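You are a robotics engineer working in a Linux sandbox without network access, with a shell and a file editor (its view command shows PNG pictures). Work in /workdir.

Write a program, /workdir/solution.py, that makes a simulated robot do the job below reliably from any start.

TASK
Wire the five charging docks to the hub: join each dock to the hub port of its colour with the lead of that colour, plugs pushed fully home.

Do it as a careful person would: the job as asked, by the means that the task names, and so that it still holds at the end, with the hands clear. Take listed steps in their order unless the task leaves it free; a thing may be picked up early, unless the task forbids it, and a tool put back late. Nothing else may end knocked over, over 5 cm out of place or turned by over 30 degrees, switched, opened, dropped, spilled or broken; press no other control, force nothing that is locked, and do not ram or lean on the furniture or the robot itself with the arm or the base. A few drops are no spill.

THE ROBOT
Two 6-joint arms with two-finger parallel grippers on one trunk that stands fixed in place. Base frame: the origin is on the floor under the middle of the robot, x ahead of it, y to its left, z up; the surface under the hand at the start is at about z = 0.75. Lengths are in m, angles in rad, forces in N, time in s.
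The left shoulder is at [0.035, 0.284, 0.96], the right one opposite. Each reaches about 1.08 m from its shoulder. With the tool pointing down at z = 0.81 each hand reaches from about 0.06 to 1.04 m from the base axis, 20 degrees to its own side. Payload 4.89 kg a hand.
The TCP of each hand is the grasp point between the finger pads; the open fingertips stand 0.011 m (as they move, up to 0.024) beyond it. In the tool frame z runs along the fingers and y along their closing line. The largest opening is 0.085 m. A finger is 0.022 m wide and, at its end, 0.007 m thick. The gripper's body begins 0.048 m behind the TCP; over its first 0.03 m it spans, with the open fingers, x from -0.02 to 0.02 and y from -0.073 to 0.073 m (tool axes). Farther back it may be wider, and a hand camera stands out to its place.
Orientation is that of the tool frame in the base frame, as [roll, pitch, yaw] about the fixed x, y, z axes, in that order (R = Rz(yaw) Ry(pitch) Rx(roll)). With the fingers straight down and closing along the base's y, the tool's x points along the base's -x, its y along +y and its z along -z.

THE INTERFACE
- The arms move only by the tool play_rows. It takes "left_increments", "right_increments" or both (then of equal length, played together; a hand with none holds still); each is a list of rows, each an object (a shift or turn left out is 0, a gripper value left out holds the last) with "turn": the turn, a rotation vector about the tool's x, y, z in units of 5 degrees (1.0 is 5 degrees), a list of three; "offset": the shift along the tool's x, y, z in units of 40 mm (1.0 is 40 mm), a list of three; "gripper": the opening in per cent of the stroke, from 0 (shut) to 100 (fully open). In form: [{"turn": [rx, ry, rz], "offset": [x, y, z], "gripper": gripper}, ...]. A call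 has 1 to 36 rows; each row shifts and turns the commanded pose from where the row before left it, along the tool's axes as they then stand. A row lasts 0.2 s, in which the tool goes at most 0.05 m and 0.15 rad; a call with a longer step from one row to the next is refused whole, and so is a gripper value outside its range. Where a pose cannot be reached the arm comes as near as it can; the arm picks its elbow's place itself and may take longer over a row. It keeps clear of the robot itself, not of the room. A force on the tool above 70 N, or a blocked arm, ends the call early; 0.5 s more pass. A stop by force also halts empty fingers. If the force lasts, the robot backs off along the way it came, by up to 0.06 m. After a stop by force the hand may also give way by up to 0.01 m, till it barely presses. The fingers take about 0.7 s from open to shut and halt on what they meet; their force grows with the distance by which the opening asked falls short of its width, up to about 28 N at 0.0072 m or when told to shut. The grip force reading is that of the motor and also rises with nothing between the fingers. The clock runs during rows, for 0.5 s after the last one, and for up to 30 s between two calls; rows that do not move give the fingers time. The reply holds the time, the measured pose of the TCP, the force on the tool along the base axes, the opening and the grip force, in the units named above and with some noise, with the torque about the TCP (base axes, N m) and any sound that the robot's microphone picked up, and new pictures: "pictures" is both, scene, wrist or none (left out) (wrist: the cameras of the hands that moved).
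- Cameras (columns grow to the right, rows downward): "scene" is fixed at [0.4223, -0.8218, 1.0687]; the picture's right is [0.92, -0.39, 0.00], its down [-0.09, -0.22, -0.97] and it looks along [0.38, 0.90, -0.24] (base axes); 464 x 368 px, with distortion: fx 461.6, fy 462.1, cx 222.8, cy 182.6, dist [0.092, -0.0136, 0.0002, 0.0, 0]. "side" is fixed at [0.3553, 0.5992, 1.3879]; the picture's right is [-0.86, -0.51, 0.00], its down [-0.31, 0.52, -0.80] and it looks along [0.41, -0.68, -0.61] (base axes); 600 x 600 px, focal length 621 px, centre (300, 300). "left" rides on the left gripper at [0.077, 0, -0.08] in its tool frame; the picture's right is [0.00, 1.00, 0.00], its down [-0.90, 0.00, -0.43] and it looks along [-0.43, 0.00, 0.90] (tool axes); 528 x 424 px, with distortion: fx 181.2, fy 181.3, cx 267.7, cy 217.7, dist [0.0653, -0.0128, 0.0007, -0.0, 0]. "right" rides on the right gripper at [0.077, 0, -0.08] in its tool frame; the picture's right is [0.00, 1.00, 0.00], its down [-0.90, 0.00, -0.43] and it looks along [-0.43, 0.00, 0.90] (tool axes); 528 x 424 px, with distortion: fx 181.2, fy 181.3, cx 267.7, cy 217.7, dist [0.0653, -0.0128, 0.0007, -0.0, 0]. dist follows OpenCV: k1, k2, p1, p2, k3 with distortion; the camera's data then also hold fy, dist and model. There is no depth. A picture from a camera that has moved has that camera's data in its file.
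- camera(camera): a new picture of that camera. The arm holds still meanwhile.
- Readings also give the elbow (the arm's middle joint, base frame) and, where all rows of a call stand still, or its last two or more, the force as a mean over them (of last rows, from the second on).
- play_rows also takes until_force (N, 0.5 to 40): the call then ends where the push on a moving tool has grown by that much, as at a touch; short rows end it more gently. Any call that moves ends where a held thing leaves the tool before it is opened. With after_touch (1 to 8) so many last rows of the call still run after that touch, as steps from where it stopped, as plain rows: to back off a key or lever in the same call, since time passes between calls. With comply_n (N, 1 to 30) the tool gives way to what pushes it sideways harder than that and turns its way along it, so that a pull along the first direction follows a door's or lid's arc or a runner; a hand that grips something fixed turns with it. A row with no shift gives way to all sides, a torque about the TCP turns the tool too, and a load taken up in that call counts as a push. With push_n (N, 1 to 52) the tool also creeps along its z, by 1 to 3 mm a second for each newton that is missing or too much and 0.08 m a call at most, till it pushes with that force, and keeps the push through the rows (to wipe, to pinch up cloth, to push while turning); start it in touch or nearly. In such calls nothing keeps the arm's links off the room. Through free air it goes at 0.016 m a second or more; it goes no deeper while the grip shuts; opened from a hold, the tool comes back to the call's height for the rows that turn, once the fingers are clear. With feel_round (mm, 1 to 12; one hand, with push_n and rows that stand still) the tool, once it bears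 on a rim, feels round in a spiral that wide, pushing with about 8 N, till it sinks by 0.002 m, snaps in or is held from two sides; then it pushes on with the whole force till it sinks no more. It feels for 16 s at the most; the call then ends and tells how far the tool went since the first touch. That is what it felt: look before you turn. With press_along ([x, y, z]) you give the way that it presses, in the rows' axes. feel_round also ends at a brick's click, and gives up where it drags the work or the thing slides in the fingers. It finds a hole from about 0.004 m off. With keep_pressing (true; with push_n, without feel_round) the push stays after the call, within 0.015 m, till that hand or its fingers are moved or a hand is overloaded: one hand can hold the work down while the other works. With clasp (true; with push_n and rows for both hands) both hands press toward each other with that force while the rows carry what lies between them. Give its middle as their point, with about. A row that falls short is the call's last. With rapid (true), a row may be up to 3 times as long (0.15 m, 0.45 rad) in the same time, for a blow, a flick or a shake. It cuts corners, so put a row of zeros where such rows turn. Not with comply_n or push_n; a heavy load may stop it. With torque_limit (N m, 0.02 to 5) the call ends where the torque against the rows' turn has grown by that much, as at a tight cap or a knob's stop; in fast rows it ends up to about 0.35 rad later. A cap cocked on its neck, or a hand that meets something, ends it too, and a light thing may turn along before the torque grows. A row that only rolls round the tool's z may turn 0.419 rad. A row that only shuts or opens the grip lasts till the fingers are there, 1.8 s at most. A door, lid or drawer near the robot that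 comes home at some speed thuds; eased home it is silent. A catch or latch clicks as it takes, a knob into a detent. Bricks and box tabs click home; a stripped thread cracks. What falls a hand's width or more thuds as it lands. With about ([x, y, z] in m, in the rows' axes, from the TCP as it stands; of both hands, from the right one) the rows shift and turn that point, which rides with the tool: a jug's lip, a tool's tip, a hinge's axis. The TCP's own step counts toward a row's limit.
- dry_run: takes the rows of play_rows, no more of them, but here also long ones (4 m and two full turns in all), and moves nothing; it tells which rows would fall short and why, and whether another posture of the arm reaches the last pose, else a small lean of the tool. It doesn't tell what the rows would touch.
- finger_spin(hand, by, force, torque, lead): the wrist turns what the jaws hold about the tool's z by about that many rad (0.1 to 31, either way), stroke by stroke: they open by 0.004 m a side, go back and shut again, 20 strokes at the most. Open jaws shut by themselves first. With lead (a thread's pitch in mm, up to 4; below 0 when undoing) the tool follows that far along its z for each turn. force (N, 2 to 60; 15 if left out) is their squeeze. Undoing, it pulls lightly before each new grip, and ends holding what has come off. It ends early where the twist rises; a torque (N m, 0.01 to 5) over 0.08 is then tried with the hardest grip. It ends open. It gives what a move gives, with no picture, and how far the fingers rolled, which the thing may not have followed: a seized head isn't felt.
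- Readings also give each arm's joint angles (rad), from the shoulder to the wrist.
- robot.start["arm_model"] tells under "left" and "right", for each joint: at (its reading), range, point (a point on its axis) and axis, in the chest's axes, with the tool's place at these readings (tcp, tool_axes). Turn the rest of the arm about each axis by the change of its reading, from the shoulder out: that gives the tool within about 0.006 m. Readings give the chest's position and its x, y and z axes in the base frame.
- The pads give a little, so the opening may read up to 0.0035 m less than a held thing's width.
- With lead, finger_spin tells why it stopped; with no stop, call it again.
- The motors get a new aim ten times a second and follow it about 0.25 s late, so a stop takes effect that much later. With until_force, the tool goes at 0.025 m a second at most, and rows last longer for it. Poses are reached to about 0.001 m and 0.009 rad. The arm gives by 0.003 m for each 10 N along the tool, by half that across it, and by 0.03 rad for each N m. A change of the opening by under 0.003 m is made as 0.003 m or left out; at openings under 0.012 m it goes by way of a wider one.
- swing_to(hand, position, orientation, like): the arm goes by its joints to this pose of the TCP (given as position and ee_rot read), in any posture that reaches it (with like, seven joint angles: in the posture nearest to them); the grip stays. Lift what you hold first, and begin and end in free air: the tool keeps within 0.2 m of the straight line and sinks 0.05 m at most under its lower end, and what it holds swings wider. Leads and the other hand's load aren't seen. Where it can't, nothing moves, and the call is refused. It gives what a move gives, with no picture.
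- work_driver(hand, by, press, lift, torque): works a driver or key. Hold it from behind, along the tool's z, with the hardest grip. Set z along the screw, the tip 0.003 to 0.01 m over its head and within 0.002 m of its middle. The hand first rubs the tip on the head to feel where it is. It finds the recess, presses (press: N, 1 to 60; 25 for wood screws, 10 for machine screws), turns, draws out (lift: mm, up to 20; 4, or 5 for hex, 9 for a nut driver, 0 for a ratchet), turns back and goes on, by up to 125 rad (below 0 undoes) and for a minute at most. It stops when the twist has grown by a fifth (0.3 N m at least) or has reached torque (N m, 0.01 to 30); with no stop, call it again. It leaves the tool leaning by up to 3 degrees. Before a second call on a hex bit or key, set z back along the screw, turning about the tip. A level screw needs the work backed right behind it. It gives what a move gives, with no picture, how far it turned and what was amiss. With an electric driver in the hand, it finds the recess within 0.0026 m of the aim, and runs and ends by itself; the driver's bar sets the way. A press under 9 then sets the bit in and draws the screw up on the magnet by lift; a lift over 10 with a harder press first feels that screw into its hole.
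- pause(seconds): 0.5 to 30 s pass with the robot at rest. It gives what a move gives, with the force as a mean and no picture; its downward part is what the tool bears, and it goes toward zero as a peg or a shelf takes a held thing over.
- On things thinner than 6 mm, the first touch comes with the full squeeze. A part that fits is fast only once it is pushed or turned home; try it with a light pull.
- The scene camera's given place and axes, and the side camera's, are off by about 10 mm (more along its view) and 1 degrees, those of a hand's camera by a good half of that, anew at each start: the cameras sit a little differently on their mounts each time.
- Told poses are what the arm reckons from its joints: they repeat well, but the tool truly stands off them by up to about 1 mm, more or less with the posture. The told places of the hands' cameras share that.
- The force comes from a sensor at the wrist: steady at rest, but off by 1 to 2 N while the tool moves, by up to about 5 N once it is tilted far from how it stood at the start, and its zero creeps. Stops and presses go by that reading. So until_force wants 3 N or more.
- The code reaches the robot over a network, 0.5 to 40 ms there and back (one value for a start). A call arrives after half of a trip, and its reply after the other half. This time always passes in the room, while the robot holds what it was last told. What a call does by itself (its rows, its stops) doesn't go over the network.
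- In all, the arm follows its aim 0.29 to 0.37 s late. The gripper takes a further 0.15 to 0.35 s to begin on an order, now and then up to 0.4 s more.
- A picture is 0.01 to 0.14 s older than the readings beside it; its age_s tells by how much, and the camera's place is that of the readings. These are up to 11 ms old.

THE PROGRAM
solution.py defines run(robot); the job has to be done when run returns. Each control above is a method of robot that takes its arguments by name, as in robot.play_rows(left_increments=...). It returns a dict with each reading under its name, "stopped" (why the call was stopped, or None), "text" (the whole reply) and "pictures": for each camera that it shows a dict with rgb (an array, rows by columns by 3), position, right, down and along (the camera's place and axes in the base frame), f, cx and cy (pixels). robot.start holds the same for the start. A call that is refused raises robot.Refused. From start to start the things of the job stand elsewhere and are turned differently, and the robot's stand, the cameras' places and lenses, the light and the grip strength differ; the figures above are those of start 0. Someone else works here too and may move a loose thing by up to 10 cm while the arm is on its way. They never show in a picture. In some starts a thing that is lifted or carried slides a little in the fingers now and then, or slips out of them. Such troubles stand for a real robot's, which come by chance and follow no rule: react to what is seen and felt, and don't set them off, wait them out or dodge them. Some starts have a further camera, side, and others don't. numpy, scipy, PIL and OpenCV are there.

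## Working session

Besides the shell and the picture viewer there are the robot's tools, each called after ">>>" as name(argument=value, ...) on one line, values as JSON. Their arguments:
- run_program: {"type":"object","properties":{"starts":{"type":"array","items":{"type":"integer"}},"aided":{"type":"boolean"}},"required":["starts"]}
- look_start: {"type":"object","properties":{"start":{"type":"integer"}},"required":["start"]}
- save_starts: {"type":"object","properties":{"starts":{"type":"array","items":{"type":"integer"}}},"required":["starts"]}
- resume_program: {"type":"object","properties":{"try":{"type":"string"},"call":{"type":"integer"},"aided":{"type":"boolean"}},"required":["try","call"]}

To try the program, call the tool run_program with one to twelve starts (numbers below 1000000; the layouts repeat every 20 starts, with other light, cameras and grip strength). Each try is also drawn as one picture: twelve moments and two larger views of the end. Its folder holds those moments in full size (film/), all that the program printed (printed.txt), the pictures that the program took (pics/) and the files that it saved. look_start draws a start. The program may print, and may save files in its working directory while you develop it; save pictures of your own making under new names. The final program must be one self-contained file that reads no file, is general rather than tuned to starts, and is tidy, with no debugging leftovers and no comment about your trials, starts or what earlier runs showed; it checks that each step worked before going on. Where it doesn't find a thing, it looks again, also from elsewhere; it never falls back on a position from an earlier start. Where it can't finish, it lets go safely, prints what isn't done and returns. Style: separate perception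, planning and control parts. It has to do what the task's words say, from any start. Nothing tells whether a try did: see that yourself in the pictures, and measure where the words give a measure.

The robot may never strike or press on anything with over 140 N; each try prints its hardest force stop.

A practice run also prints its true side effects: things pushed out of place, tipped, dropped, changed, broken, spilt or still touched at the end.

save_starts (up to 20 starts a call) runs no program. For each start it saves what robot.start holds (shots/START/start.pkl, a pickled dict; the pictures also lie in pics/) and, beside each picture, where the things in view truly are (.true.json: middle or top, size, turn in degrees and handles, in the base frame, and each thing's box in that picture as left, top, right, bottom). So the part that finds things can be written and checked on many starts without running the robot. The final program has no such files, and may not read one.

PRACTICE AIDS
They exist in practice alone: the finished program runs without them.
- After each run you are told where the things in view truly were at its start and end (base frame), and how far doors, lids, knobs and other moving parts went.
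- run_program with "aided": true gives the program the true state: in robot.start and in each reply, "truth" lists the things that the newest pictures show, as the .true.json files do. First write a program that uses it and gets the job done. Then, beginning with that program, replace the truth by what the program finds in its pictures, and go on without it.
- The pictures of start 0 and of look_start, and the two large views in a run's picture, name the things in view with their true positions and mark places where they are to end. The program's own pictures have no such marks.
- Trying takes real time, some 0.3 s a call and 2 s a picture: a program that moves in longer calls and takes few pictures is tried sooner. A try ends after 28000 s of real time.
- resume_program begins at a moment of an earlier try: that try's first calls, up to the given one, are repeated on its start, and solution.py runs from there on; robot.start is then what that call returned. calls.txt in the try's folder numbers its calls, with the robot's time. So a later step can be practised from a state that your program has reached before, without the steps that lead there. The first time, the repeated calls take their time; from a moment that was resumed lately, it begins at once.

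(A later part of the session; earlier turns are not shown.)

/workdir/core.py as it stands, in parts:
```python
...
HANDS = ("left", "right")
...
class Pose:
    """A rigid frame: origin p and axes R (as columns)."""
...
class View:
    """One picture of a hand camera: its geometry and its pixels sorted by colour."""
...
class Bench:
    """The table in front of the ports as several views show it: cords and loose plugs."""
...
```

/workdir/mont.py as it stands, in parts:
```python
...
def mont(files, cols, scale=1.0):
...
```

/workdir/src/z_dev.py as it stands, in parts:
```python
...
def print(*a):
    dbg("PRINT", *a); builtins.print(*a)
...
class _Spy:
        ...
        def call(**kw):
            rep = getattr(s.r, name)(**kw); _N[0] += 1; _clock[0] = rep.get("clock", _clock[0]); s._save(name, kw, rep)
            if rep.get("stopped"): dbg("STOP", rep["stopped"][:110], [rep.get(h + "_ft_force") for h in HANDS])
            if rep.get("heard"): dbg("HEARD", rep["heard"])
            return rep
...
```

```bash
cd /workdir && grep -v "   see" runs/006_start1/log.txt | cut -c1-210 | head -120; cat mont.py
```

```text
[16 35] calib 47 (array([ 1.2, -4.2, -0.5,  7.8, -3. ,  1.6]), 7, array([899.2, 787.8]))
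[30 66] calib 53 (array([-0.8, -0.3, -5.9, -1. ,  0.1,  4.8]), 8, array([899.5, 787.7]))
[33 73] JOB wide green (681.5 -275.4 756.0 | y34.9 p-3.6 r-5.6) right tilt0 entry0 open26 back0 cost0.0 -> port
[35 81]   locate (681.8 -275.1 754.2 | y35.5 p0.1 r-5.6) f0.07 T(683 -275 754 | y35 t90 h8) w25.5
[38 87] STOP stopped in row 9 (right hand): the force on the tool changed by as much as was asked; the commanded pose now l [[0.0, -0.3, 0.5], [-0.7, 0.6, 1.0]]
[38 87]   locate (681.9 -274.8 753.9 | y35.2 p2.5 r-3.6) f0.08 T(683 -275 754 | y35 t90 h8) w25.5
[39 88]   locate (682.0 -274.6 753.4 | y35.4 p2.3 r0.0) f0.09 T(683 -275 754 | y35 t90 h9) w16.3
[41 100]   hold (822.9 -164.6 812.9 | y0.9 p4.2 r0.6) was (822.4 -164.6 814.1 | y0.1 p2.5 r0.5) f0.15 T(823 -165 815 | y0 t90 h8)
[49 111]   push False gap7.7 875.8:8 875.9:15 875.9:18 876.0:22 lat [-3.7  4.8]
[56 117]   push False gap8.1 875.9:8 876.0:14 876.1:17 876.2:25 lat [-3.4  4. ]
[63 124]   push False gap8.5 875.8:11 875.8:14 875.9:22 876.0:26 lat [-4.8  6.3]
[76 136] HEARD snap
[78 138]   push True gap-0.2 877.8:4 878.4:8 878.8:10 879.5:14 880.3:17 881.5:17 882.7:17 883.7:18* 884.4:22 884.7:27 lat [-2.2  4.4]
[83 144]   seat ('green', 'wide') 1.6 f0.07 T(900 -165 787 | y0 t94 h12)
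[86 151] JOB small green (732.0 -349.4 754.9 | y-49.9 p-0.7 r-0.2) right tilt0 entry0 open22 back0 cost0.0 -> port
[88 158]   locate (732.3 -349.8 753.5 | y-50.1 p4.1 r-0.0) f0.07 T(732 -350 754 | y-50 t90 h8) w21.7
[91 163]   locate (732.6 -349.8 753.6 | y-49.8 p3.1 r-0.7) f0.07 T(732 -350 754 | y-50 t90 h8) w21.7
[92 165]   locate (733.5 -349.7 753.5 | y-49.8 p1.5 r0.1) f0.09 T(733 -349 754 | y-50 t90 h9) w12.9
[94 174]   hold (826.0 -265.2 811.8 | y-0.1 p4.4 r0.1) was (825.9 -265.2 813.3 | y0.0 p1.7 r-0.0) f0.13 T(825 -265 814 | y0 t90 h8)
[101 184]   push False gap5.4 876.8:5 876.9:12 877.0:15 877.1:21 lat [-3.3  3.9]
[111 193] HEARD snap
[112 194]   push True gap-0.1 877.7:6 878.3:9 879.1:12 880.2:13 880.4:17 880.5:20 883.5:17* 883.5:21 lat [-0.9  1.9]
[117 201]   seat ('green', 'small') 0.4 f0.07 T(900 -265 787 | y0 t93 h10)
[120 210] JOB small orange (851.5 -95.7 754.8 | y9.2 p-0.6 r-4.0) right tilt0 entry0 open22 back0 cost0.0 -> port
[122 216]   locate (851.7 -95.6 753.8 | y9.0 p3.7 r-3.8) f0.08 T(852 -95 754 | y9 t90 h8) w22.4
[125 222]   locate (851.4 -95.8 753.6 | y9.1 p5.8 r-2.3) f0.07 T(852 -95 754 | y9 t90 h8) w22.4
[126 224]   locate (852.3 -95.6 753.5 | y9.0 p2.4 r0.2) f0.15 T(852 -95 754 | y9 t90 h9) w12.9
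[128 238]   hold (824.9 -354.9 813.1 | y0.5 p2.2 r0.5) was (824.1 -355.4 813.4 | y0.2 p2.6 r0.4) f0.12 T(824 -355 814 | y0 t90 h9)
[136 250] HEARD snap
[138 251]   push True gap-1.2 878.5:3 878.6:6 879.4:9 880.3:12 881.8:11 884.1:9* 884.4:13 884.5:18 lat [-0.2  2.1]
[143 258]   seat ('orange', 'small') -1.9 f0.08 T(900 -355 789 | y0 t88 h10)
[146 266] JOB wide orange (828.5 -33.7 755.2 | y65.8 p-2.0 r1.2) right tilt0 entry0 open26 back0 cost0.0 -> port
[148 274]   locate (828.8 -33.0 753.6 | y65.6 p2.2 r0.8) f0.07 T(829 -32 754 | y66 t90 h8) w25.5
[152 281]   locate (828.8 -32.8 753.5 | y65.7 p0.7 r0.1) f0.07 T(829 -32 754 | y66 t90 h8) w25.5
[153 282]   locate (829.1 -32.0 753.6 | y66.0 p0.2 r0.6) f0.14 T(829 -32 754 | y66 t90 h9) w16.3
[155 290]   hold (826.1 -125.7 812.4 | y0.2 p-0.6 r0.5) was (826.2 -125.2 812.5 | y0.4 p0.3 r0.6) f0.13 T(826 -125 812 | y0 t94 h11)
[166 303] HEARD snap
[167 304]   push True gap-0.4 876.5:5 877.2:7 878.5:10 879.0:12 879.9:14 880.0:20 882.6:14 884.1:15* 884.2:20 lat [-1.   2.7]
[172 311]   seat ('orange', 'wide') 1.1 f0.09 T(900 -125 787 | y0 t93 h10)
[175 318] JOB small red (734.2 14.5 754.7 | y-5.7 p-0.4 r-1.0) left tilt0 entry0 open22 back0 cost0.0 -> port
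[178 328]   locate (734.5 14.7 753.7 | y-5.4 p3.3 r-1.2) f0.10 T(735 16 754 | y-6 t90 h8) w22.4
[181 333]   locate (734.1 14.9 753.6 | y-5.4 p3.9 r-0.2) f0.10 T(735 16 754 | y-6 t90 h8) w22.4
[182 336]   locate (734.5 15.1 753.6 | y-5.0 p1.9 r0.1) f0.12 T(735 16 754 | y-6 t90 h9) w12.9
[184 351]   hold (825.4 274.7 812.4 | y0.4 p2.0 r-0.2) was (824.6 274.3 812.9 | y-0.1 p1.8 r-0.2) f0.14 T(825 275 814 | y-1 t90 h9)
[192 362]   push False gap4.5 878.5:7 878.7:10 878.8:13 879.4:20 lat [1.7 2.1]
[202 371] HEARD snap
[203 372]   push True gap0.8 878.7:13 878.9:17 880.6:17 881.6:17 881.7:22 884.8:18* 884.9:20 lat [2.1 2.6]
[208 379]   seat ('red', 'small') 0.0 f0.11 T(900 275 787 | y0 t92 h9)
[211 385] MISSING blue ['wide', 'small'] 1 ['T(856 256 754 | y1 t90 h8)', 'T(854 326 754 | y1 t90 h8)']
[211 385] JOB small blue (853.7 326.1 753.9 | y1.2 p0.1 r5.2) left tilt0 entry0 open22 back0 cost0.0 -> port
[213 392]   locate (853.9 326.4 754.1 | y1.5 p1.1 r5.4) f0.09 T(854 326 754 | y1 t90 h8) w22.4
[216 397]   locate (853.7 326.2 754.1 | y1.1 p3.3 r5.9) f0.10 T(854 326 754 | y1 t90 h8) w22.4
[217 399]   locate (854.4 325.9 753.6 | y1.5 p1.1 r0.0) f0.14 T(854 326 754 | y1 t90 h9) w12.9
[219 412]   hold (823.8 93.4 812.8 | y-0.2 p2.5 r0.2) was (823.2 94.1 813.5 | y0.1 p1.1 r0.2) f0.10 T(824 94 814 | y0 t90 h8)
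[228 424] HEARD snap
[229 425]   push True gap-0.8 877.7:5 878.8:8 879.0:9 880.9:10 881.4:14 883.4:10* 883.7:17 lat [1.7 1. ]
[234 432]   seat ('blue', 'small') -0.1 f0.10 T(900 95 787 | y0 t92 h10)
[237 438] JOB wide red (730.1 -84.7 757.5 | y-83.2 p-8.0 r0.3) right tilt5 entry0 open26 back0 cost0.2 -> port
[239 445]   locate (730.5 -85.8 754.4 | y-82.7 p-2.0 r-0.0) f0.09 T(731 -85 754 | y-83 t90 h8) w25.5
[242 450]   locate (730.7 -85.8 753.6 | y-82.9 p0.1 r-0.1) f0.07 T(731 -85 754 | y-83 t90 h8) w25.5
[243 452]   locate (730.9 -85.7 753.5 | y-82.6 p0.0 r-0.0) f0.12 T(731 -85 754 | y-83 t90 h9) w16.3
[245 460]   hold (824.3 -46.4 812.4 | y-0.6 p0.8 r-0.0) was (824.2 -46.2 812.9 | y-0.1 p-0.1 r-0.0) f0.11 T(824 -46 814 | y-1 t90 h9)
[256 473] HEARD snap
[258 475]   push True gap-1.2 876.2:3 877.2:7 878.4:9 878.9:12 879.3:14 880.2:17 883.0:10* 884.3:13 884.4:18 lat [-3.   2.7]
[263 481]   seat ('red', 'wide') -0.3 f0.07 T(900 -45 788 | y0 t90 h9)
[266 488] JOB small yellow (752.2 -104.4 754.4 | y19.6 p-0.6 r-5.7) left tilt0 entry0 open22 back0 cost0.0 -> port
[268 495]   locate (751.9 -104.5 754.2 | y19.7 p0.6 r-6.7) f0.09 T(752 -104 754 | y20 t90 h8) w22.0
[271 501]   locate (752.0 -104.5 754.2 | y19.0 p3.7 r-7.0) f0.09 T(752 -104 754 | y20 t90 h8) w22.0
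[272 503]   locate (752.6 -104.0 753.6 | y19.3 p1.9 r-0.0) f0.13 T(752 -104 754 | y19 t90 h9) w12.9
[274 519]   hold (825.8 184.0 812.9 | y0.1 p1.3 r0.0) was (825.7 184.2 813.1 | y-0.1 p1.5 r0.0) f0.12 T(825 184 814 | y0 t90 h9)
[283 531] HEARD snap
[285 532]   push True gap-0.7 878.5:6 879.6:8 880.0:10 881.2:10 883.1:11* 884.1:12 884.2:18 lat [0.1 2.7]
[290 539]   seat ('yellow', 'small') -0.4 f0.10 T(900 185 788 | y0 t90 h8)
[293 545] JOB wide yellow (773.1 -174.9 756.7 | y-75.6 p-5.5 r14.9) left tilt10 entry24 open22 back0 cost1.9 -> port
[295 553]   locate (773.7 -174.7 757.0 | y-73.9 p-4.5 r12.6) f0.17 T(775 -175 754 | y-74 t90 h8) w21.3
[300 562]   locate (774.0 -174.3 755.2 | y-73.8 p-1.9 r6.8) f0.13 T(775 -175 754 | y-74 t90 h8) w24.3
[301 563]   locate (774.7 -175.0 754.9 | y-73.7 p-2.8 r0.5) f0.19 T(775 -174 754 | y-74 t90 h9) w16.3
[303 570] STOP stopped in row 7 (left hand): the force on the tool changed by as much as was asked; the commanded pose now li [[1.9, -3.0, -2.0], [0.4, -0.5, -0.4]]
[303 570] PRINT wide yellow plug: the lead is caught
[306 576] STOP stopped in row 18 (left hand): the force on the tool changed by as much as was asked; the commanded pose now l [[1.6, -3.1, -0.2], [0.6, -0.6, -0.3]]
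[310 585] STOP stopped in row 4 (left hand): the force on the tool passed its limit at 82 N (the readings are from after the  [[1.1, -1.2, -1.3], [0.5, -0.8, -1.1]]
[310 585] HEARD pop
[312 591] JOB wide blue (857.7 246.2 758.3 | y24.2 p1.3 r89.5) left tilt10 entry30 open22 back0 cost2.1 -> (844.5 88.6 753.8 | y-0.0 p-0.0 r0.0)
[315 597]   locate (856.5 246.5 757.7 | y23.9 p6.2 r89.6) f0.12 T(833 243 758 | y176 t90 h17) w21.3
[317 600] STOP stopped in row 6 (left hand): the force on the tool changed by as much as was asked; the commanded pose now li [[-0.5, -0.2, -0.6], [-0.4, -0.4, 0.1]]
[318 602] STOP stopped in row 6 (left hand): the force on the tool changed by as much as was asked; the commanded pose now li [[-1.1, -0.1, 1.2], [-0.2, -0.4, -0.2]]
[318 602] PRINT wide blue plug: something is in the fingers' way
[325 612] JOB wide blue (857.0 246.5 758.7 | y24.0 p-1.5 r89.3) left tilt0 entry0 open22 back0 cost0.3 -> (844.5 88.6 753.8 | y-0.0 p-0.0 r0.0)
[327 620]   locate (857.9 247.1 762.8 | y23.8 p-12.2 r89.3) f0.13 T(833 243 758 | y175 t90 h17) w21.3
[331 626]   locate (856.8 246.4 757.8 | y23.7 p4.8 r89.8) f0.13 T(833 243 758 | y175 t90 h17) w21.3
[332 628]   locate (857.0 246.3 757.8 | y23.4 p4.2 r89.7) f0.13 T(833 243 758 | y175 t90 h17) w21.3
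[333 629] PRINT wide blue plug: the fingers did not close on the plug alone
[335 631] STOP stopped in row 3 (left hand): the force on the tool changed by as much as was asked; the commanded pose now li [[-2.1, -0.3, 2.1], [0.4, 0.0, -0.7]]
[342 644] JOB wide yellow (791.6 -113.9 755.8 | y-63.8 p-3.8 r4.7) left tilt10 entry24 open22 back0 cost1.9 -> port
[344 652]   locate (791.8 -113.9 754.9 | y-63.1 p-1.5 r4.7) f0.07 T(793 -114 754 | y-63 t90 h8) w21.7
[349 662]   locate (792.5 -113.6 754.5 | y-61.9 p-1.0 r3.6) f0.10 T(793 -114 754 | y-63 t90 h8) w24.3
[350 664]   locate (792.6 -114.1 754.3 | y-62.7 p-1.4 r-0.1) f0.13 T(793 -114 754 | y-63 t90 h9) w16.3
[352 671]   hold (826.1 -5.7 813.2 | y-0.0 p-0.6 r-0.1) was (825.6 -5.5 813.6 | y0.3 p-1.7 r-0.0) f0.11 T(826 -5 814 | y0 t90 h9)
[363 685] HEARD snap
[365 687]   push True gap-1.1 873.0:6 873.9:8 874.5:8 875.2:12 876.0:14 877.6:12 880.0:12* 880.4:14 880.5:18 lat [2.4 2. ]
[370 693]   seat ('yellow', 'wide') 0.0 f0.11 T(900 -5 788 | y0 t90 h9)
[373 699] JOB wide blue (852.8 247.8 759.3 | y27.4 p-0.4 r87.3) left tilt0 entry12 open22 back0 cost3.1 -> (844.5 88.6 753.8 | y-0.0 p-0.0 r0.0)
[375 705]   locate (853.8 248.0 761.0 | y26.2 p-7.3 r86.3) f0.08 T(846 255 758 | y72 t90 h17) w22.0
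[380 714]   locate (853.4 247.8 758.0 | y25.7 p2.0 r84.6) f0.11 T(845 256 758 | y75 t90 h17) w24.7
[381 716] PRINT wide blue plug: the fingers did not close on the plug alone
[390 728] JOB wide blue (843.5 248.6 760.9 | y30.4 p-2.1 r80.6) left tilt0 entry24 open22 back1 cost6.1 -> (844.5 88.6 753.8 | y-0.0 p-0.0 r0.0)
[392 734]   locate (845.0 249.8 759.5 | y29.5 p-3.4 r83.7) f0.10 T(841 255 758 | y54 t90 h17) w22.0
[396 741] STOP stopped in row 8 (left hand): the force on the tool changed by as much as was asked; the commanded pose now li [[-0.7, -0.5, 1.7], [-0.1, -0.8, 0.0]]
[396 741] HEARD pop
[398 745]   locate (842.9 250.0 760.5 | y32.3 p-5.7 r81.0) f0.11 T(825 255 760 | y124 t97 h22) w24.7
[399 746]   locate (843.7 250.5 759.7 | y32.6 p-3.9 r82.3) f0.10 T(825 255 760 | y124 t97 h22) w24.7
[400 748] PRINT wide blue plug: the fingers did not close on the plug alone
[409 760] JOB wide blue (841.6 251.5 761.3 | y36.5 p-5.8 r92.2) left tilt0 entry6 open22 back0 cost2.4 -> (844.5 88.6 753.8 | y-0.0 p-0.0 r0.0)
[411 766]   locate (842.9 252.5 763.2 | y36.2 p-12.8 r93.6) f0.08 T(824 256 759 | y126 t93 h18) w21.7
[416 774]   locate (842.5 252.5 759.0 | y37.0 p-2.3 r94.6) f0.11 T(825 256 759 | y126 t93 h18) w24.7
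[417 776] PRINT wide blue plug: the fingers did not close on the plug alone
[426 788] JOB wide blue (841.1 252.1 760.7 | y37.6 p-5.0 r91.1) left tilt0 entry0 open22 back0 cost2.1 -> (844.5 88.6 753.8 | y-0.0 p-0.0 r0.0)
[428 794]   locate (841.7 252.9 763.4 | y37.6 p-13.2 r94.6) f0.08 T(824 255 759 | y127 t92 h18) w22.0
[431 800]   locate (841.5 252.5 758.9 | y37.6 p-2.1 r94.7) f0.11 T(824 255 759 | y127 t92 h18) w22.0
[432 802] PRINT wide blue plug: the fingers did not close on the plug alone
import cv2, numpy as np, sys
def mont(files, cols, scale=1.0):
    ims=[cv2.imread(f) if isinstance(f,str) else f for f in files]
    ims=[cv2.resize(i,None,fx=scale,fy=scale,interpolation=cv2.INTER_CUBIC) if scale!=1 else i for i in ims]
    h=max(i.shape[0] for i in ims); w=max(i.shape[1] for i in ims)
    rows=(len(ims)+cols-1)//cols
    out=np.zeros((rows*h,cols*w,3),np.uint8)
    for k,i in enumerate(ims):
        r,c=divmod(k,cols); out[r*h:r*h+i.shape[0],c*w:c*w+i.shape[1]]=i
    return out
```

```bash
cd /workdir && cat > rl.py <<'E'
import pickle, cv2, numpy as np, sys
from mont import mont
def load(run):
    out=[]
    with open(f"runs/{run}/calls.pkl","rb") as f:
        while True:
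            try: out.append(pickle.load(f))
            except EOFError: break
    return out
def pic(call, cam):
    p=call[2]["pictures"][cam]; return {**p,"rgb":cv2.imdecode(p["rgb"],1)}
def show(calls, nums, name, cols=3, scale=1.0, cams=("left","right","scene","side"), crop=None):
    ims=[]
    for n in nums:
        for cam in calls[n][2]["pictures"]:
            if cam in cams:
                im=pic(calls[n],cam)["rgb"][...,::-1].copy()
                if crop: im=im[crop[0]:crop[1],crop[2]:crop[3]].copy()
                cv2.putText(im,f"{n} {cam}",(4,14),0,0.45,(255,255,255),1); ims.append(im)
    cv2.imwrite(f"v/{name}.png",mont(ims,cols,scale))
if __name__=="__main__":
    c=load(sys.argv[1]); show(c,[int(x) for x in sys.argv[3].split(",")],sys.argv[2],int(sys.argv[4]) if len(sys.argv)>4 else 3, float(sys.argv[5]) if len(sys.argv)>5 else 1.0)
E
python3 rl.py 006_start1 a 291,292,293,295,300,301 3 0.9; python3 - <<'E'
from rl import *
c=load("006_start1")
for n in range(298,312):
    r=c[n][2]; k=c[n][1]
    print(n,r["clock"],np.round(r["left_position"],3),np.round(r["left_ee_rot"],2),r["left_ft_force"],r["left_gripper_width"],len(k.get("left_increments",[])),k.get("until_force"),(r["stopped"] or "")[:300])
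E
```

```text
298 558.3 [ 0.776 -0.18   0.776] [3.13 0.18 1.85] [-0.3, -0.7, 0.0] 0.0213 8 4 
299 559.4 [ 0.776 -0.18   0.776] [3.13 0.18 1.85] [-0.5, -0.5, -0.1] 0.0243 2 None 
300 561.5 [ 0.769 -0.157  0.776] [3.13 0.18 1.85] [0.1, -1.0, -0.5] 0.0243 7 6 
301 563.2 [ 0.769 -0.157  0.776] [3.13 0.18 1.85] [-0.1, -0.5, -0.4] 0.0163 2 None 
302 566.3 [ 0.768 -0.157  0.836] [3.13 0.18 1.85] [-0.2, -0.7, -0.6] 0.0163 5 6 
303 570.2 [ 0.787 -0.087  0.836] [3.14 0.19 2.45] [1.9, -3.0, -2.0] 0.0163 14 6 stopped in row 7 (left hand): the force on the tool changed by as much as was asked; the commanded pose now lies on the row's line, as far along as the tool got
304 571.1 [ 0.787 -0.087  0.836] [3.14 0.19 2.45] [2.4, -3.7, -1.6] 0.0163 1 None 
305 572.0 [ 0.787 -0.087  0.835] [3.14 0.19 2.45] [2.5, -3.4, -1.8] 0.0163 1 6 
306 576.0 [ 0.786 -0.087  0.791] [3.14 0.19 2.45] [1.6, -3.1, -0.2] 0.0163 20 4 stopped in row 18 (left hand): the force on the tool changed by as much as was asked; the commanded pose now lies on the row's line, as far along as the tool got
307 581.9 [ 0.785 -0.086  0.79 ] [3.14 0.19 2.45] [2.4, -3.4, -0.1] 0.0228 2 None 
308 583.2 [ 0.783 -0.085  0.81 ] [3.14 0.2  2.45] [4.1, -5.6, -0.7] 0.0228 3 None 
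309 584.3 [ 0.786 -0.087  0.855] [3.14 0.2  2.44] [14.0, -13.2, -9.4] 0.0228 2 None 
310 585.4 [ 0.794 -0.05   0.863] [-3.11  0.2   2.65] [1.1, -1.2, -1.3] 0.0673 6 None stopped in row 4 (left hand): the force on the tool passed its limit at 82 N (the readings are from after the stop); the commanded pose is now the measured one
311 588.7 [0.76  0.208 0.91 ] [-3.14  0.22  3.14] [-0.8, -1.0, -0.9] 0.0851 8 None 
```

View /workdir/v/a.png

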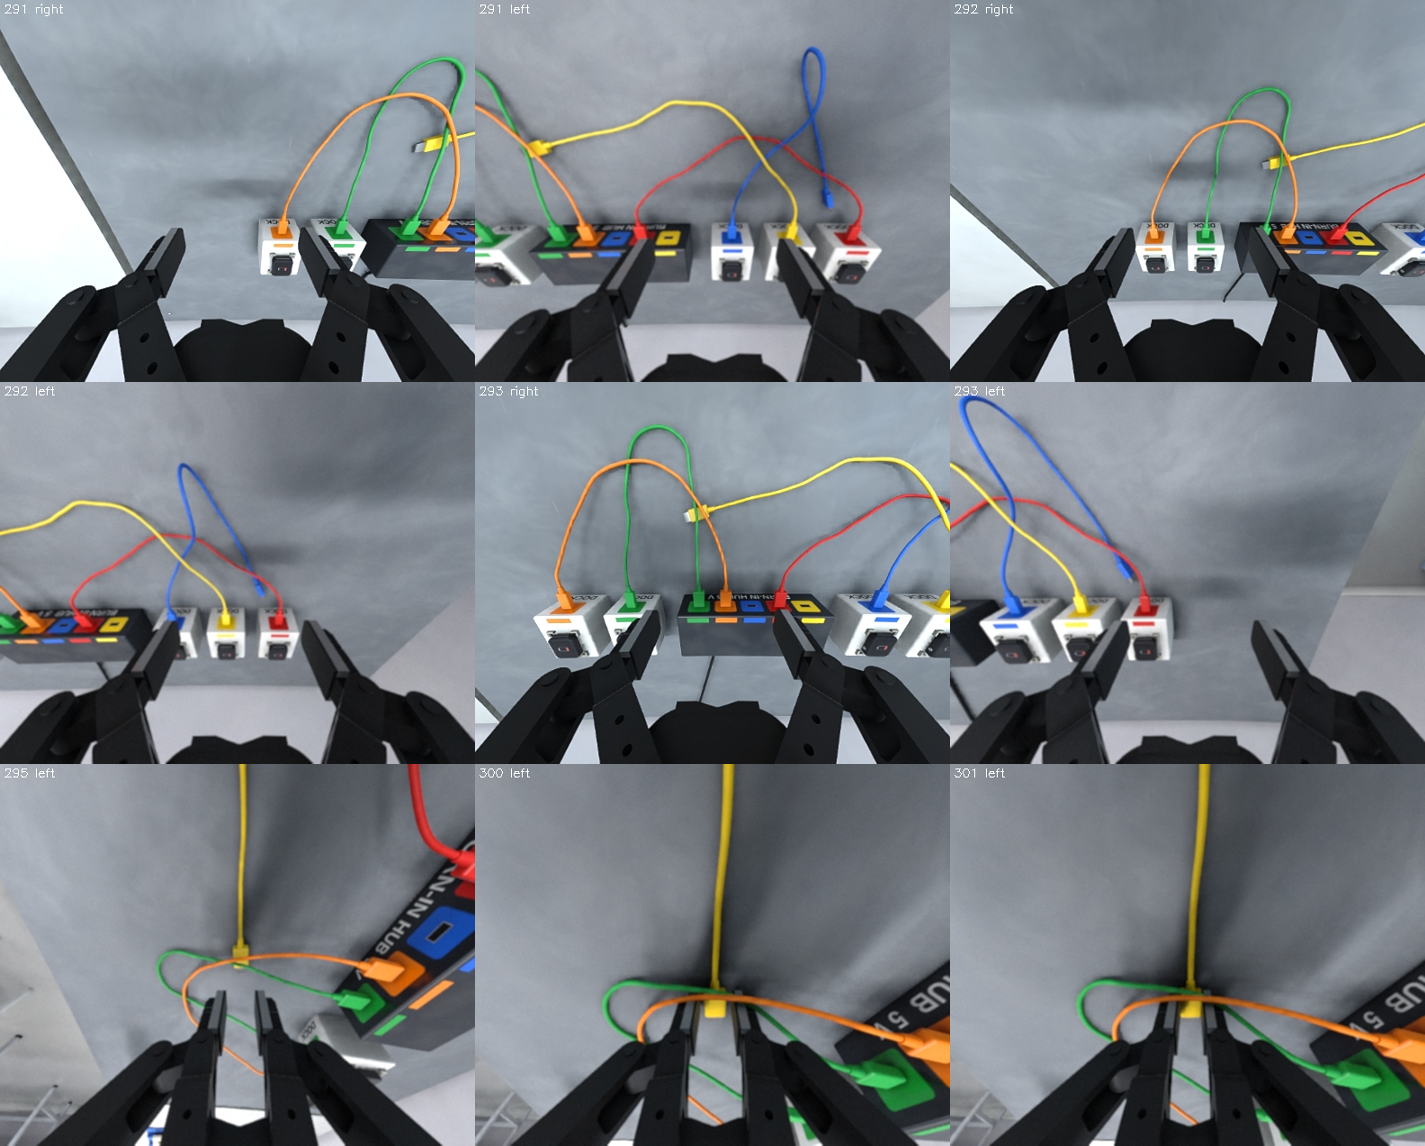

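```bash
cd /workdir && python3 - <<'E'
from rl import *
c=load("006_start0"); d=load("006_start1")
ims=[]
for cc,n,cam in ((c,153,"right"),(c,155,"right"),(c,69,"right"),(c,71,"right"),(d,39,"right"),(d,41,"right"),(c,307,"left"),(c,309,"left")):
    im=pic(cc[n],cam)["rgb"][...,::-1][180:310,200:335].copy(); ims.append(im)
cv2.imwrite("v/a.png",mont(ims,4,2.7))
for n in range(153,157): print(n,c[n][2]["text"][:600].replace("\n"," | "))
E
```

```text
153 clock: 300.0 | left_position: [0.6197, 0.4201, 0.9284] | left_ee_rot: [-3.136, 0.003, 3.133] | left_ft_force: [-0.2, 0.6, 0.4] | left_mean force: [-0.1, 0.45, 0.05] | left_moment: [-0.09, -0.05, 0.01] | left_gripper_width: 0.0851 | left_grip_force: 0.2 | left_joint angles: [-0.244, 0.253, 0.0, 1.859, 2.114, 1.564, -0.253] | left_elbow: [0.165, 0.4391, 1.372] | right_position: [0.8279, -0.0742, 0.7734] | right_ee_rot: [-3.14, -0.002, -3.138] | right_ft_force: [-0.8, 0.0, 2.1] | right_mean force: [-0.72, -0.1, 1.77] | right_moment: [-0.06, -0.12, -0.01] | right_gripper_width: 0.0128 | right_grip_force: 28.1 | right_joint angles:
154 clock: 303.2 | left_position: [0.6196, 0.4201, 0.9284] | left_ee_rot: [-3.136, 0.003, 3.133] | left_ft_force: [0.0, 0.1, -0.1] | left_moment: [-0.02, -0.01, 0.0] | left_gripper_width: 0.0851 | left_grip_force: 0.0 | left_joint angles: [-0.244, 0.253, 0.0, 1.859, 2.114, 1.564, -0.253] | left_elbow: [0.165, 0.4391, 1.372] | right_position: [0.8276, -0.0743, 0.834] | right_ee_rot: [-3.14, -0.002, -3.138] | right_ft_force: [-0.8, 0.3, 1.0] | right_moment: [-0.04, -0.12, -0.02] | right_gripper_width: 0.0128 | right_grip_force: 28.1 | right_joint angles: [0.264, 0.997, 0.0, 0.871, 1.866, 1.573, 0.26] | right_elbow: [0.4029, -0.32,
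155 clock: 315.3 | left_position: [0.6197, 0.4201, 0.9284] | left_ee_rot: [-3.136, 0.003, 3.133] | left_ft_force: [0.0, 0.3, 0.3] | left_moment: [-0.05, -0.01, 0.01] | left_gripper_width: 0.0851 | left_grip_force: 0.1 | left_joint angles: [-0.244, 0.253, 0.0, 1.859, 2.114, 1.564, -0.253] | left_elbow: [0.165, 0.4391, 1.372] | right_position: [0.8086, -0.3552, 0.8339] | right_ee_rot: [-3.14, -0.002, 3.136] | right_ft_force: [-0.3, 0.4, 0.7] | right_moment: [-0.05, -0.08, -0.03] | right_gripper_width: 0.0128 | right_grip_force: 27.5 | right_joint angles: [-0.093, 0.771, 0.0, 1.302, 2.07, 1.573, -0.087] | right_elbow: [0.356, -0.44
156 clock: 318.7 | left_position: [0.6197, 0.4201, 0.9284] | left_ee_rot: [-3.136, 0.003, 3.133] | left_ft_force: [-0.1, 0.6, 0.0] | left_moment: [-0.1, -0.03, 0.01] | left_gripper_width: 0.0851 | left_grip_force: 0.0 | left_joint angles: [-0.244, 0.253, 0.0, 1.859, 2.114, 1.564, -0.253] | left_elbow: [0.165, 0.4391, 1.372] | right_position: [0.8736, -0.3562, 0.8347] | right_ee_rot: [-3.14, -0.002, 3.136] | right_ft_force: [-0.5, 0.0, 0.2] | right_moment: [-0.02, -0.09, -0.02] | right_gripper_width: 0.0128 | right_grip_force: 28.2 | right_joint angles: [-0.087, 0.923, 0.0, 1.011, 1.932, 1.573, -0.082] | right_elbow: [0.3981, -0.
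```

View /workdir/v/a.png

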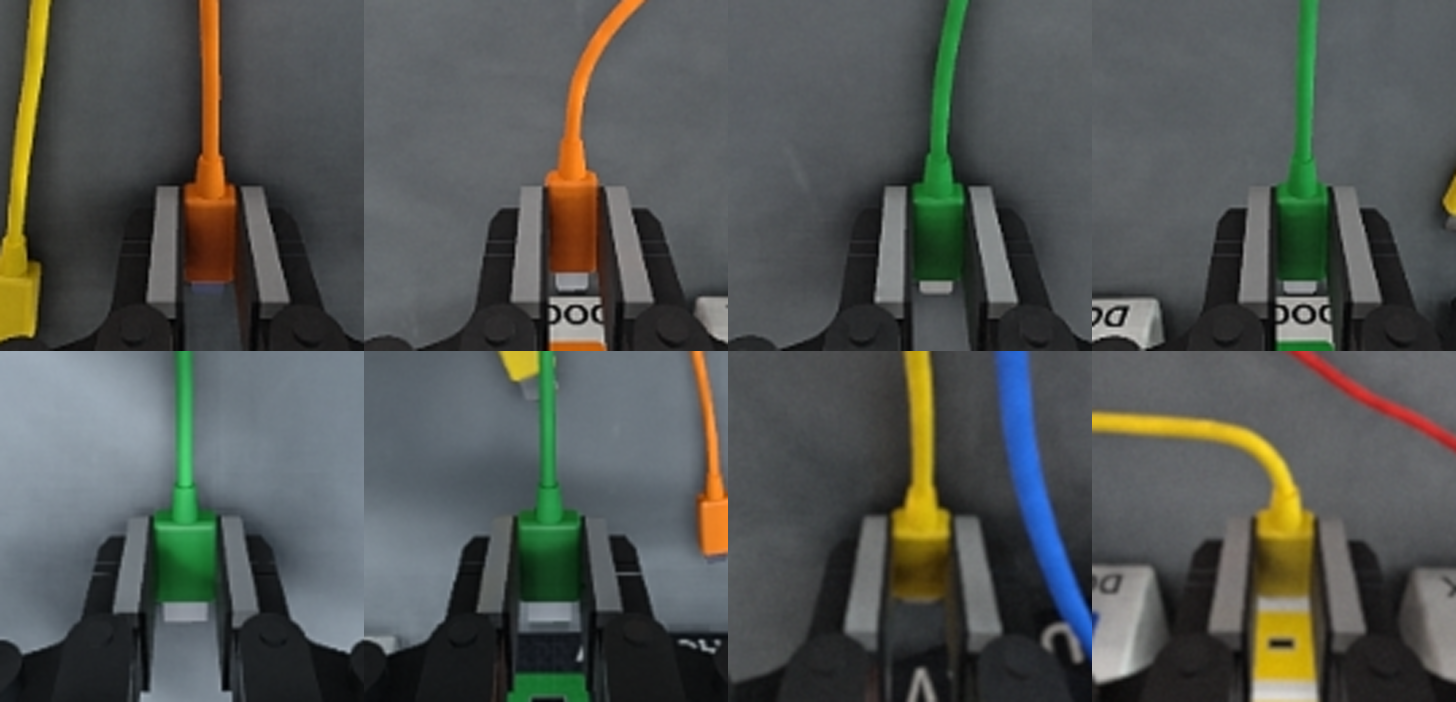

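```bash
cd /workdir && cat > surv.py <<'E'
import re, numpy as np, cv2
from rl import *
import core
from core import *
BGR={"red":(40,40,230),"orange":(20,140,255),"yellow":(30,220,230),"green":(60,190,50),"blue":(230,110,40)}
def mounts(run):
    L=[l for l in open(f"runs/{run}/log.txt") if "calib" in l and "array" in l][-2:]
    return {h:np.array([float(x) for x in re.search(r"array\(\[(.*?)\]",l).group(1).split(",")])/1e3 for h,l in zip(HANDS,L)}
def survey_calls(run):
    ns=sorted({int(l[1:].split()[0]) for l in open(f"runs/{run}/log.txt") if "   see" in l or "MISSING" in l})
    return ns
def views_at(c,n,m,k=3):
    return [View(pic(c[i],h),m[h]) for i in range(n-k+1,n+1) for h in c[i][2]["pictures"]]
def draw(b):
    im=np.full(b.shape+(3,),40,np.uint8)
    for col,l in b.cords.items(): im[l]=BGR[col]
    return im[::-1,::-1][:, 80:-80].copy()
if __name__=="__main__":
    ims=[]
    for run,ns in (("006_start0",(33,90,147,212,270,300,329)),("006_start1",(33,86,146,211,237,266,293))):
        c=load(run); m=mounts(run)
        for n in ns:
            b=Bench(views_at(c,n,m),Pose([0.8995,-0.04,0.75])); im=draw(b); cv2.putText(im,f"{run} {n}",(2,160),0,0.4,(255,255,255)); ims.append(im)
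    ims=[ims[i+7*j] for i in range(7) for j in range(2)]
    cv2.imwrite("v/a.png",mont(ims,2,1.4))
E
python3 surv.py
```

```text
(no output)
```

View /workdir/v/a.png

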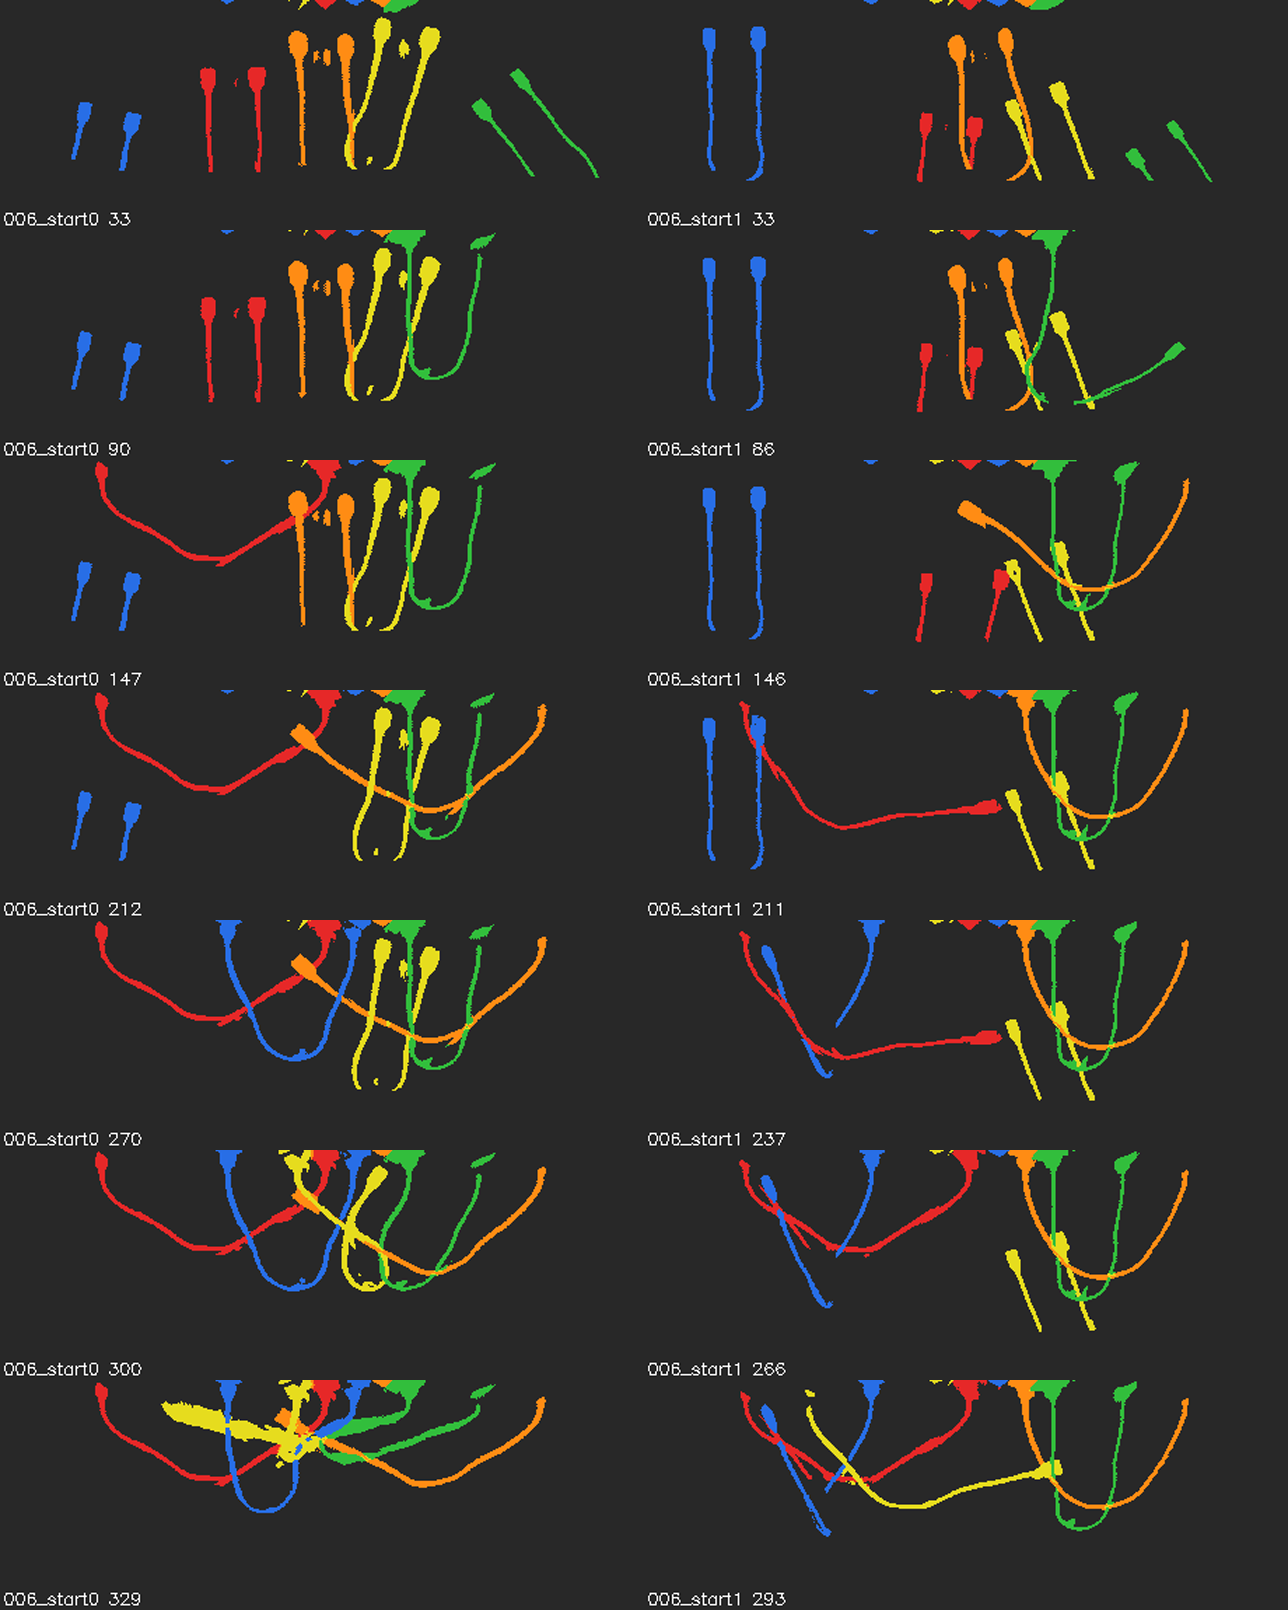

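```bash
cd /workdir && ls shots/0 shots/0/pics | head -30; python3 - <<'E'
import json,glob
f=sorted(glob.glob("shots/0/**/*.true.json",recursive=True)); print(f)
t=json.load(open(f[0])); print(type(t)); 
for x in (t if isinstance(t,list) else t.get("things",t)): print(str(x)[:260])
E
```

```text
shots/0:
pics
start.pkl

shots/0/pics:
000_left.json
000_left.png
000_left.true.json
000_right.json
000_right.png
000_right.true.json
000_scene.json
000_scene.png
000_scene.true.json
000_side.json
000_side.png
000_side.true.json
['shots/0/pics/000_left.true.json', 'shots/0/pics/000_right.true.json', 'shots/0/pics/000_scene.true.json', 'shots/0/pics/000_side.true.json']
<class 'dict'>
{'name': 'blue charging lead', 'centre': [0.61, 0.292, 0.752], 'corners': [[0.546, 0.335, 0.751], [0.531, 0.28, 0.75], [0.702, 0.235, 0.754], [0.718, 0.303, 0.754]], 'top_z': 0.754, 'box': [290, 122, 344, 208]}
{'name': 'wide blue plug', 'centre': [0.721, 0.231, 0.754], 'size': [0.016, 0.008, 0.044], 'yaw': -103.0, 'tilt': 90, 'foot_top_z': [0.75, 0.758], 'box': [284, 202, 293, 218]}
{'name': 'small blue plug', 'centre': [0.736, 0.299, 0.754], 'size': [0.013, 0.008, 0.042], 'yaw': -103.0, 'tilt': 90, 'foot_top_z': [0.75, 0.758], 'box': [310, 207, 318, 222]}
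{'name': 'red charging lead', 'centre': [0.663, 0.085, 0.752], 'corners': [[0.764, 0.122, 0.754], [0.585, 0.11, 0.752], [0.58, 0.064, 0.752], [0.766, 0.052, 0.754]], 'top_z': 0.754, 'box': [213, 147, 248, 224]}
{'name': 'wide red plug', 'centre': [0.786, 0.053, 0.754], 'size': [0.016, 0.008, 0.044], 'yaw': -89.0, 'tilt': 90, 'foot_top_z': [0.75, 0.758], 'box': [218, 224, 226, 238]}
{'name': 'small red plug', 'centre': [0.783, 0.122, 0.754], 'size': [0.013, 0.008, 0.042], 'yaw': -89.0, 'tilt': 90, 'foot_top_z': [0.75, 0.758], 'box': [245, 224, 250, 237]}
{'name': 'orange charging lead', 'centre': [0.71, -0.045, 0.753], 'corners': [[0.813, -0.007, 0.754], [0.627, -0.027, 0.752], [0.636, -0.075, 0.752], [0.81, -0.074, 0.754]], 'top_z': 0.756, 'box': [160, 168, 202, 239]}
{'name': 'wide orange plug', 'centre': [0.833, -0.006, 0.754], 'size': [0.016, 0.008, 0.044], 'yaw': -86.0, 'tilt': 90, 'foot_top_z': [0.75, 0.758], 'box': [199, 239, 207, 253]}
{'name': 'small orange plug', 'centre': [0.829, -0.074, 0.754], 'size': [0.013, 0.008, 0.042], 'yaw': -90.0, 'tilt': 90, 'foot_top_z': [0.75, 0.759], 'box': [175, 238, 182, 250]}
{'name': 'yellow charging lead', 'centre': [0.729, -0.128, 0.753], 'corners': [[0.661, -0.081, 0.756], [0.654, -0.134, 0.754], [0.821, -0.189, 0.754], [0.834, -0.123, 0.754]], 'top_z': 0.756, 'box': [133, 179, 167, 246]}
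{'name': 'wide yellow plug', 'centre': [0.84, -0.194, 0.754], 'size': [0.016, 0.008, 0.044], 'yaw': -105.0, 'tilt': 90, 'foot_top_z': [0.75, 0.758], 'box': [131, 241, 139, 254]}
{'name': 'small yellow plug', 'centre': [0.852, -0.126, 0.754], 'size': [0.013, 0.008, 0.042], 'yaw': -100.0, 'tilt': 90, 'foot_top_z': [0.75, 0.758], 'box': [158, 245, 165, 257]}
{'name': 'green charging lead', 'centre': [0.667, -0.372, 0.752], 'corners': [[0.725, -0.281, 0.754], [0.59, -0.4, 0.752], [0.624, -0.438, 0.752], [0.769, -0.335, 0.754]], 'top_z': 0.754, 'box': [-10, 149, 84, 225]}
{'name': 'wide green plug', 'centre': [0.741, -0.268, 0.754], 'size': [0.016, 0.008, 0.044], 'yaw': -51.0, 'tilt': 90, 'foot_top_z': [0.75, 0.758], 'box': [83, 208, 102, 223]}
{'name': 'small green plug', 'centre': [0.784, -0.324, 0.754], 'size': [0.013, 0.008, 0.042], 'yaw': -51.0, 'tilt': 90, 'foot_top_z': [0.75, 0.758], 'box': [68, 224, 85, 236]}
{'name': 'docked smartwatch', 'centre': [0.948, -0.355, 0.814], 'size': [0.033, 0.042, 0.011], 'yaw': -90.0, 'tilt': 0, 'foot_top_z': [0.808, 0.819], 'box': [58, 287, 79, 301]}
```

```bash
cd /workdir && cat > lay.py <<'E'
import json,glob,numpy as np,cv2
from mont import mont
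BGR={"red":(40,40,230),"orange":(20,140,255),"yellow":(30,220,230),"green":(60,190,50),"blue":(230,110,40)}
def things(s):
    T={}
    for f in sorted(glob.glob(f"shots/{s}/pics/*.true.json")):
        t=json.load(open(f))
        for x in t.get("things",t): T[x["name"]]=x
    return T
PORT={"green":(-.165,-.265),"orange":(-.125,-.355),"blue":(-.085,.095),"red":(-.045,.275),"yellow":(-.005,.185)}
if __name__=="__main__":
    ims=[]
    for s in range(20):
        T=things(s); 
        if s==0: print([k for k in T])
        ys=[v["centre"][1] for k,v in T.items() if "dock" in k and "docked" not in k]
        off=round((max(ys)-0.275)/0.05)*0.05 if ys else 0
        im=np.full((200,390,3),40,np.uint8); P=lambda x,y:(int(190-(y)*400),int((0.92-x)*400))
        cv2.line(im,P(.565,1),P(.565,-1),(90,90,90))
        for c,(a,b) in PORT.items():
            half=abs(a-b)/2; d={"green":.175,"orange":.135,"blue":.155,"yellow":.15,"red":.09}[c]
            t=np.linspace(0,np.pi,30); pts=[P(.865-d*np.sin(u),(a+b)/2+off+half*np.cos(u)) for u in t]
            pts=[P(.9,max(a,b)+off)]+pts+[P(.9,min(a,b)+off)]
            cv2.polylines(im,[np.array(pts)],False,tuple(int(v*0.45) for v in BGR[c]),1)
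        for c in BGR:
            L=T.get(f"{c} charging lead")
            if L: cv2.polylines(im,[np.array([P(*p[:2]) for p in L["corners"]])],True,BGR[c],1)
            for k,r in (("wide",5),("small",3)):
                p=T.get(f"{k} {c} plug")
                if p: cv2.circle(im,P(*p["centre"][:2]),r,BGR[c],-1)
        cv2.putText(im,f"{s} off {off:.2f}",(2,195),0,0.45,(255,255,255)); ims.append(im)
    cv2.imwrite("v/a.png",mont(ims,4))
E
python3 lay.py
```

```text
['blue charging lead', 'wide blue plug', 'small blue plug', 'red charging lead', 'wide red plug', 'small red plug', 'orange charging lead', 'wide orange plug', 'small orange plug', 'yellow charging lead', 'wide yellow plug', 'small yellow plug', 'green charging lead', 'wide green plug', 'small green plug', 'docked smartwatch']
```

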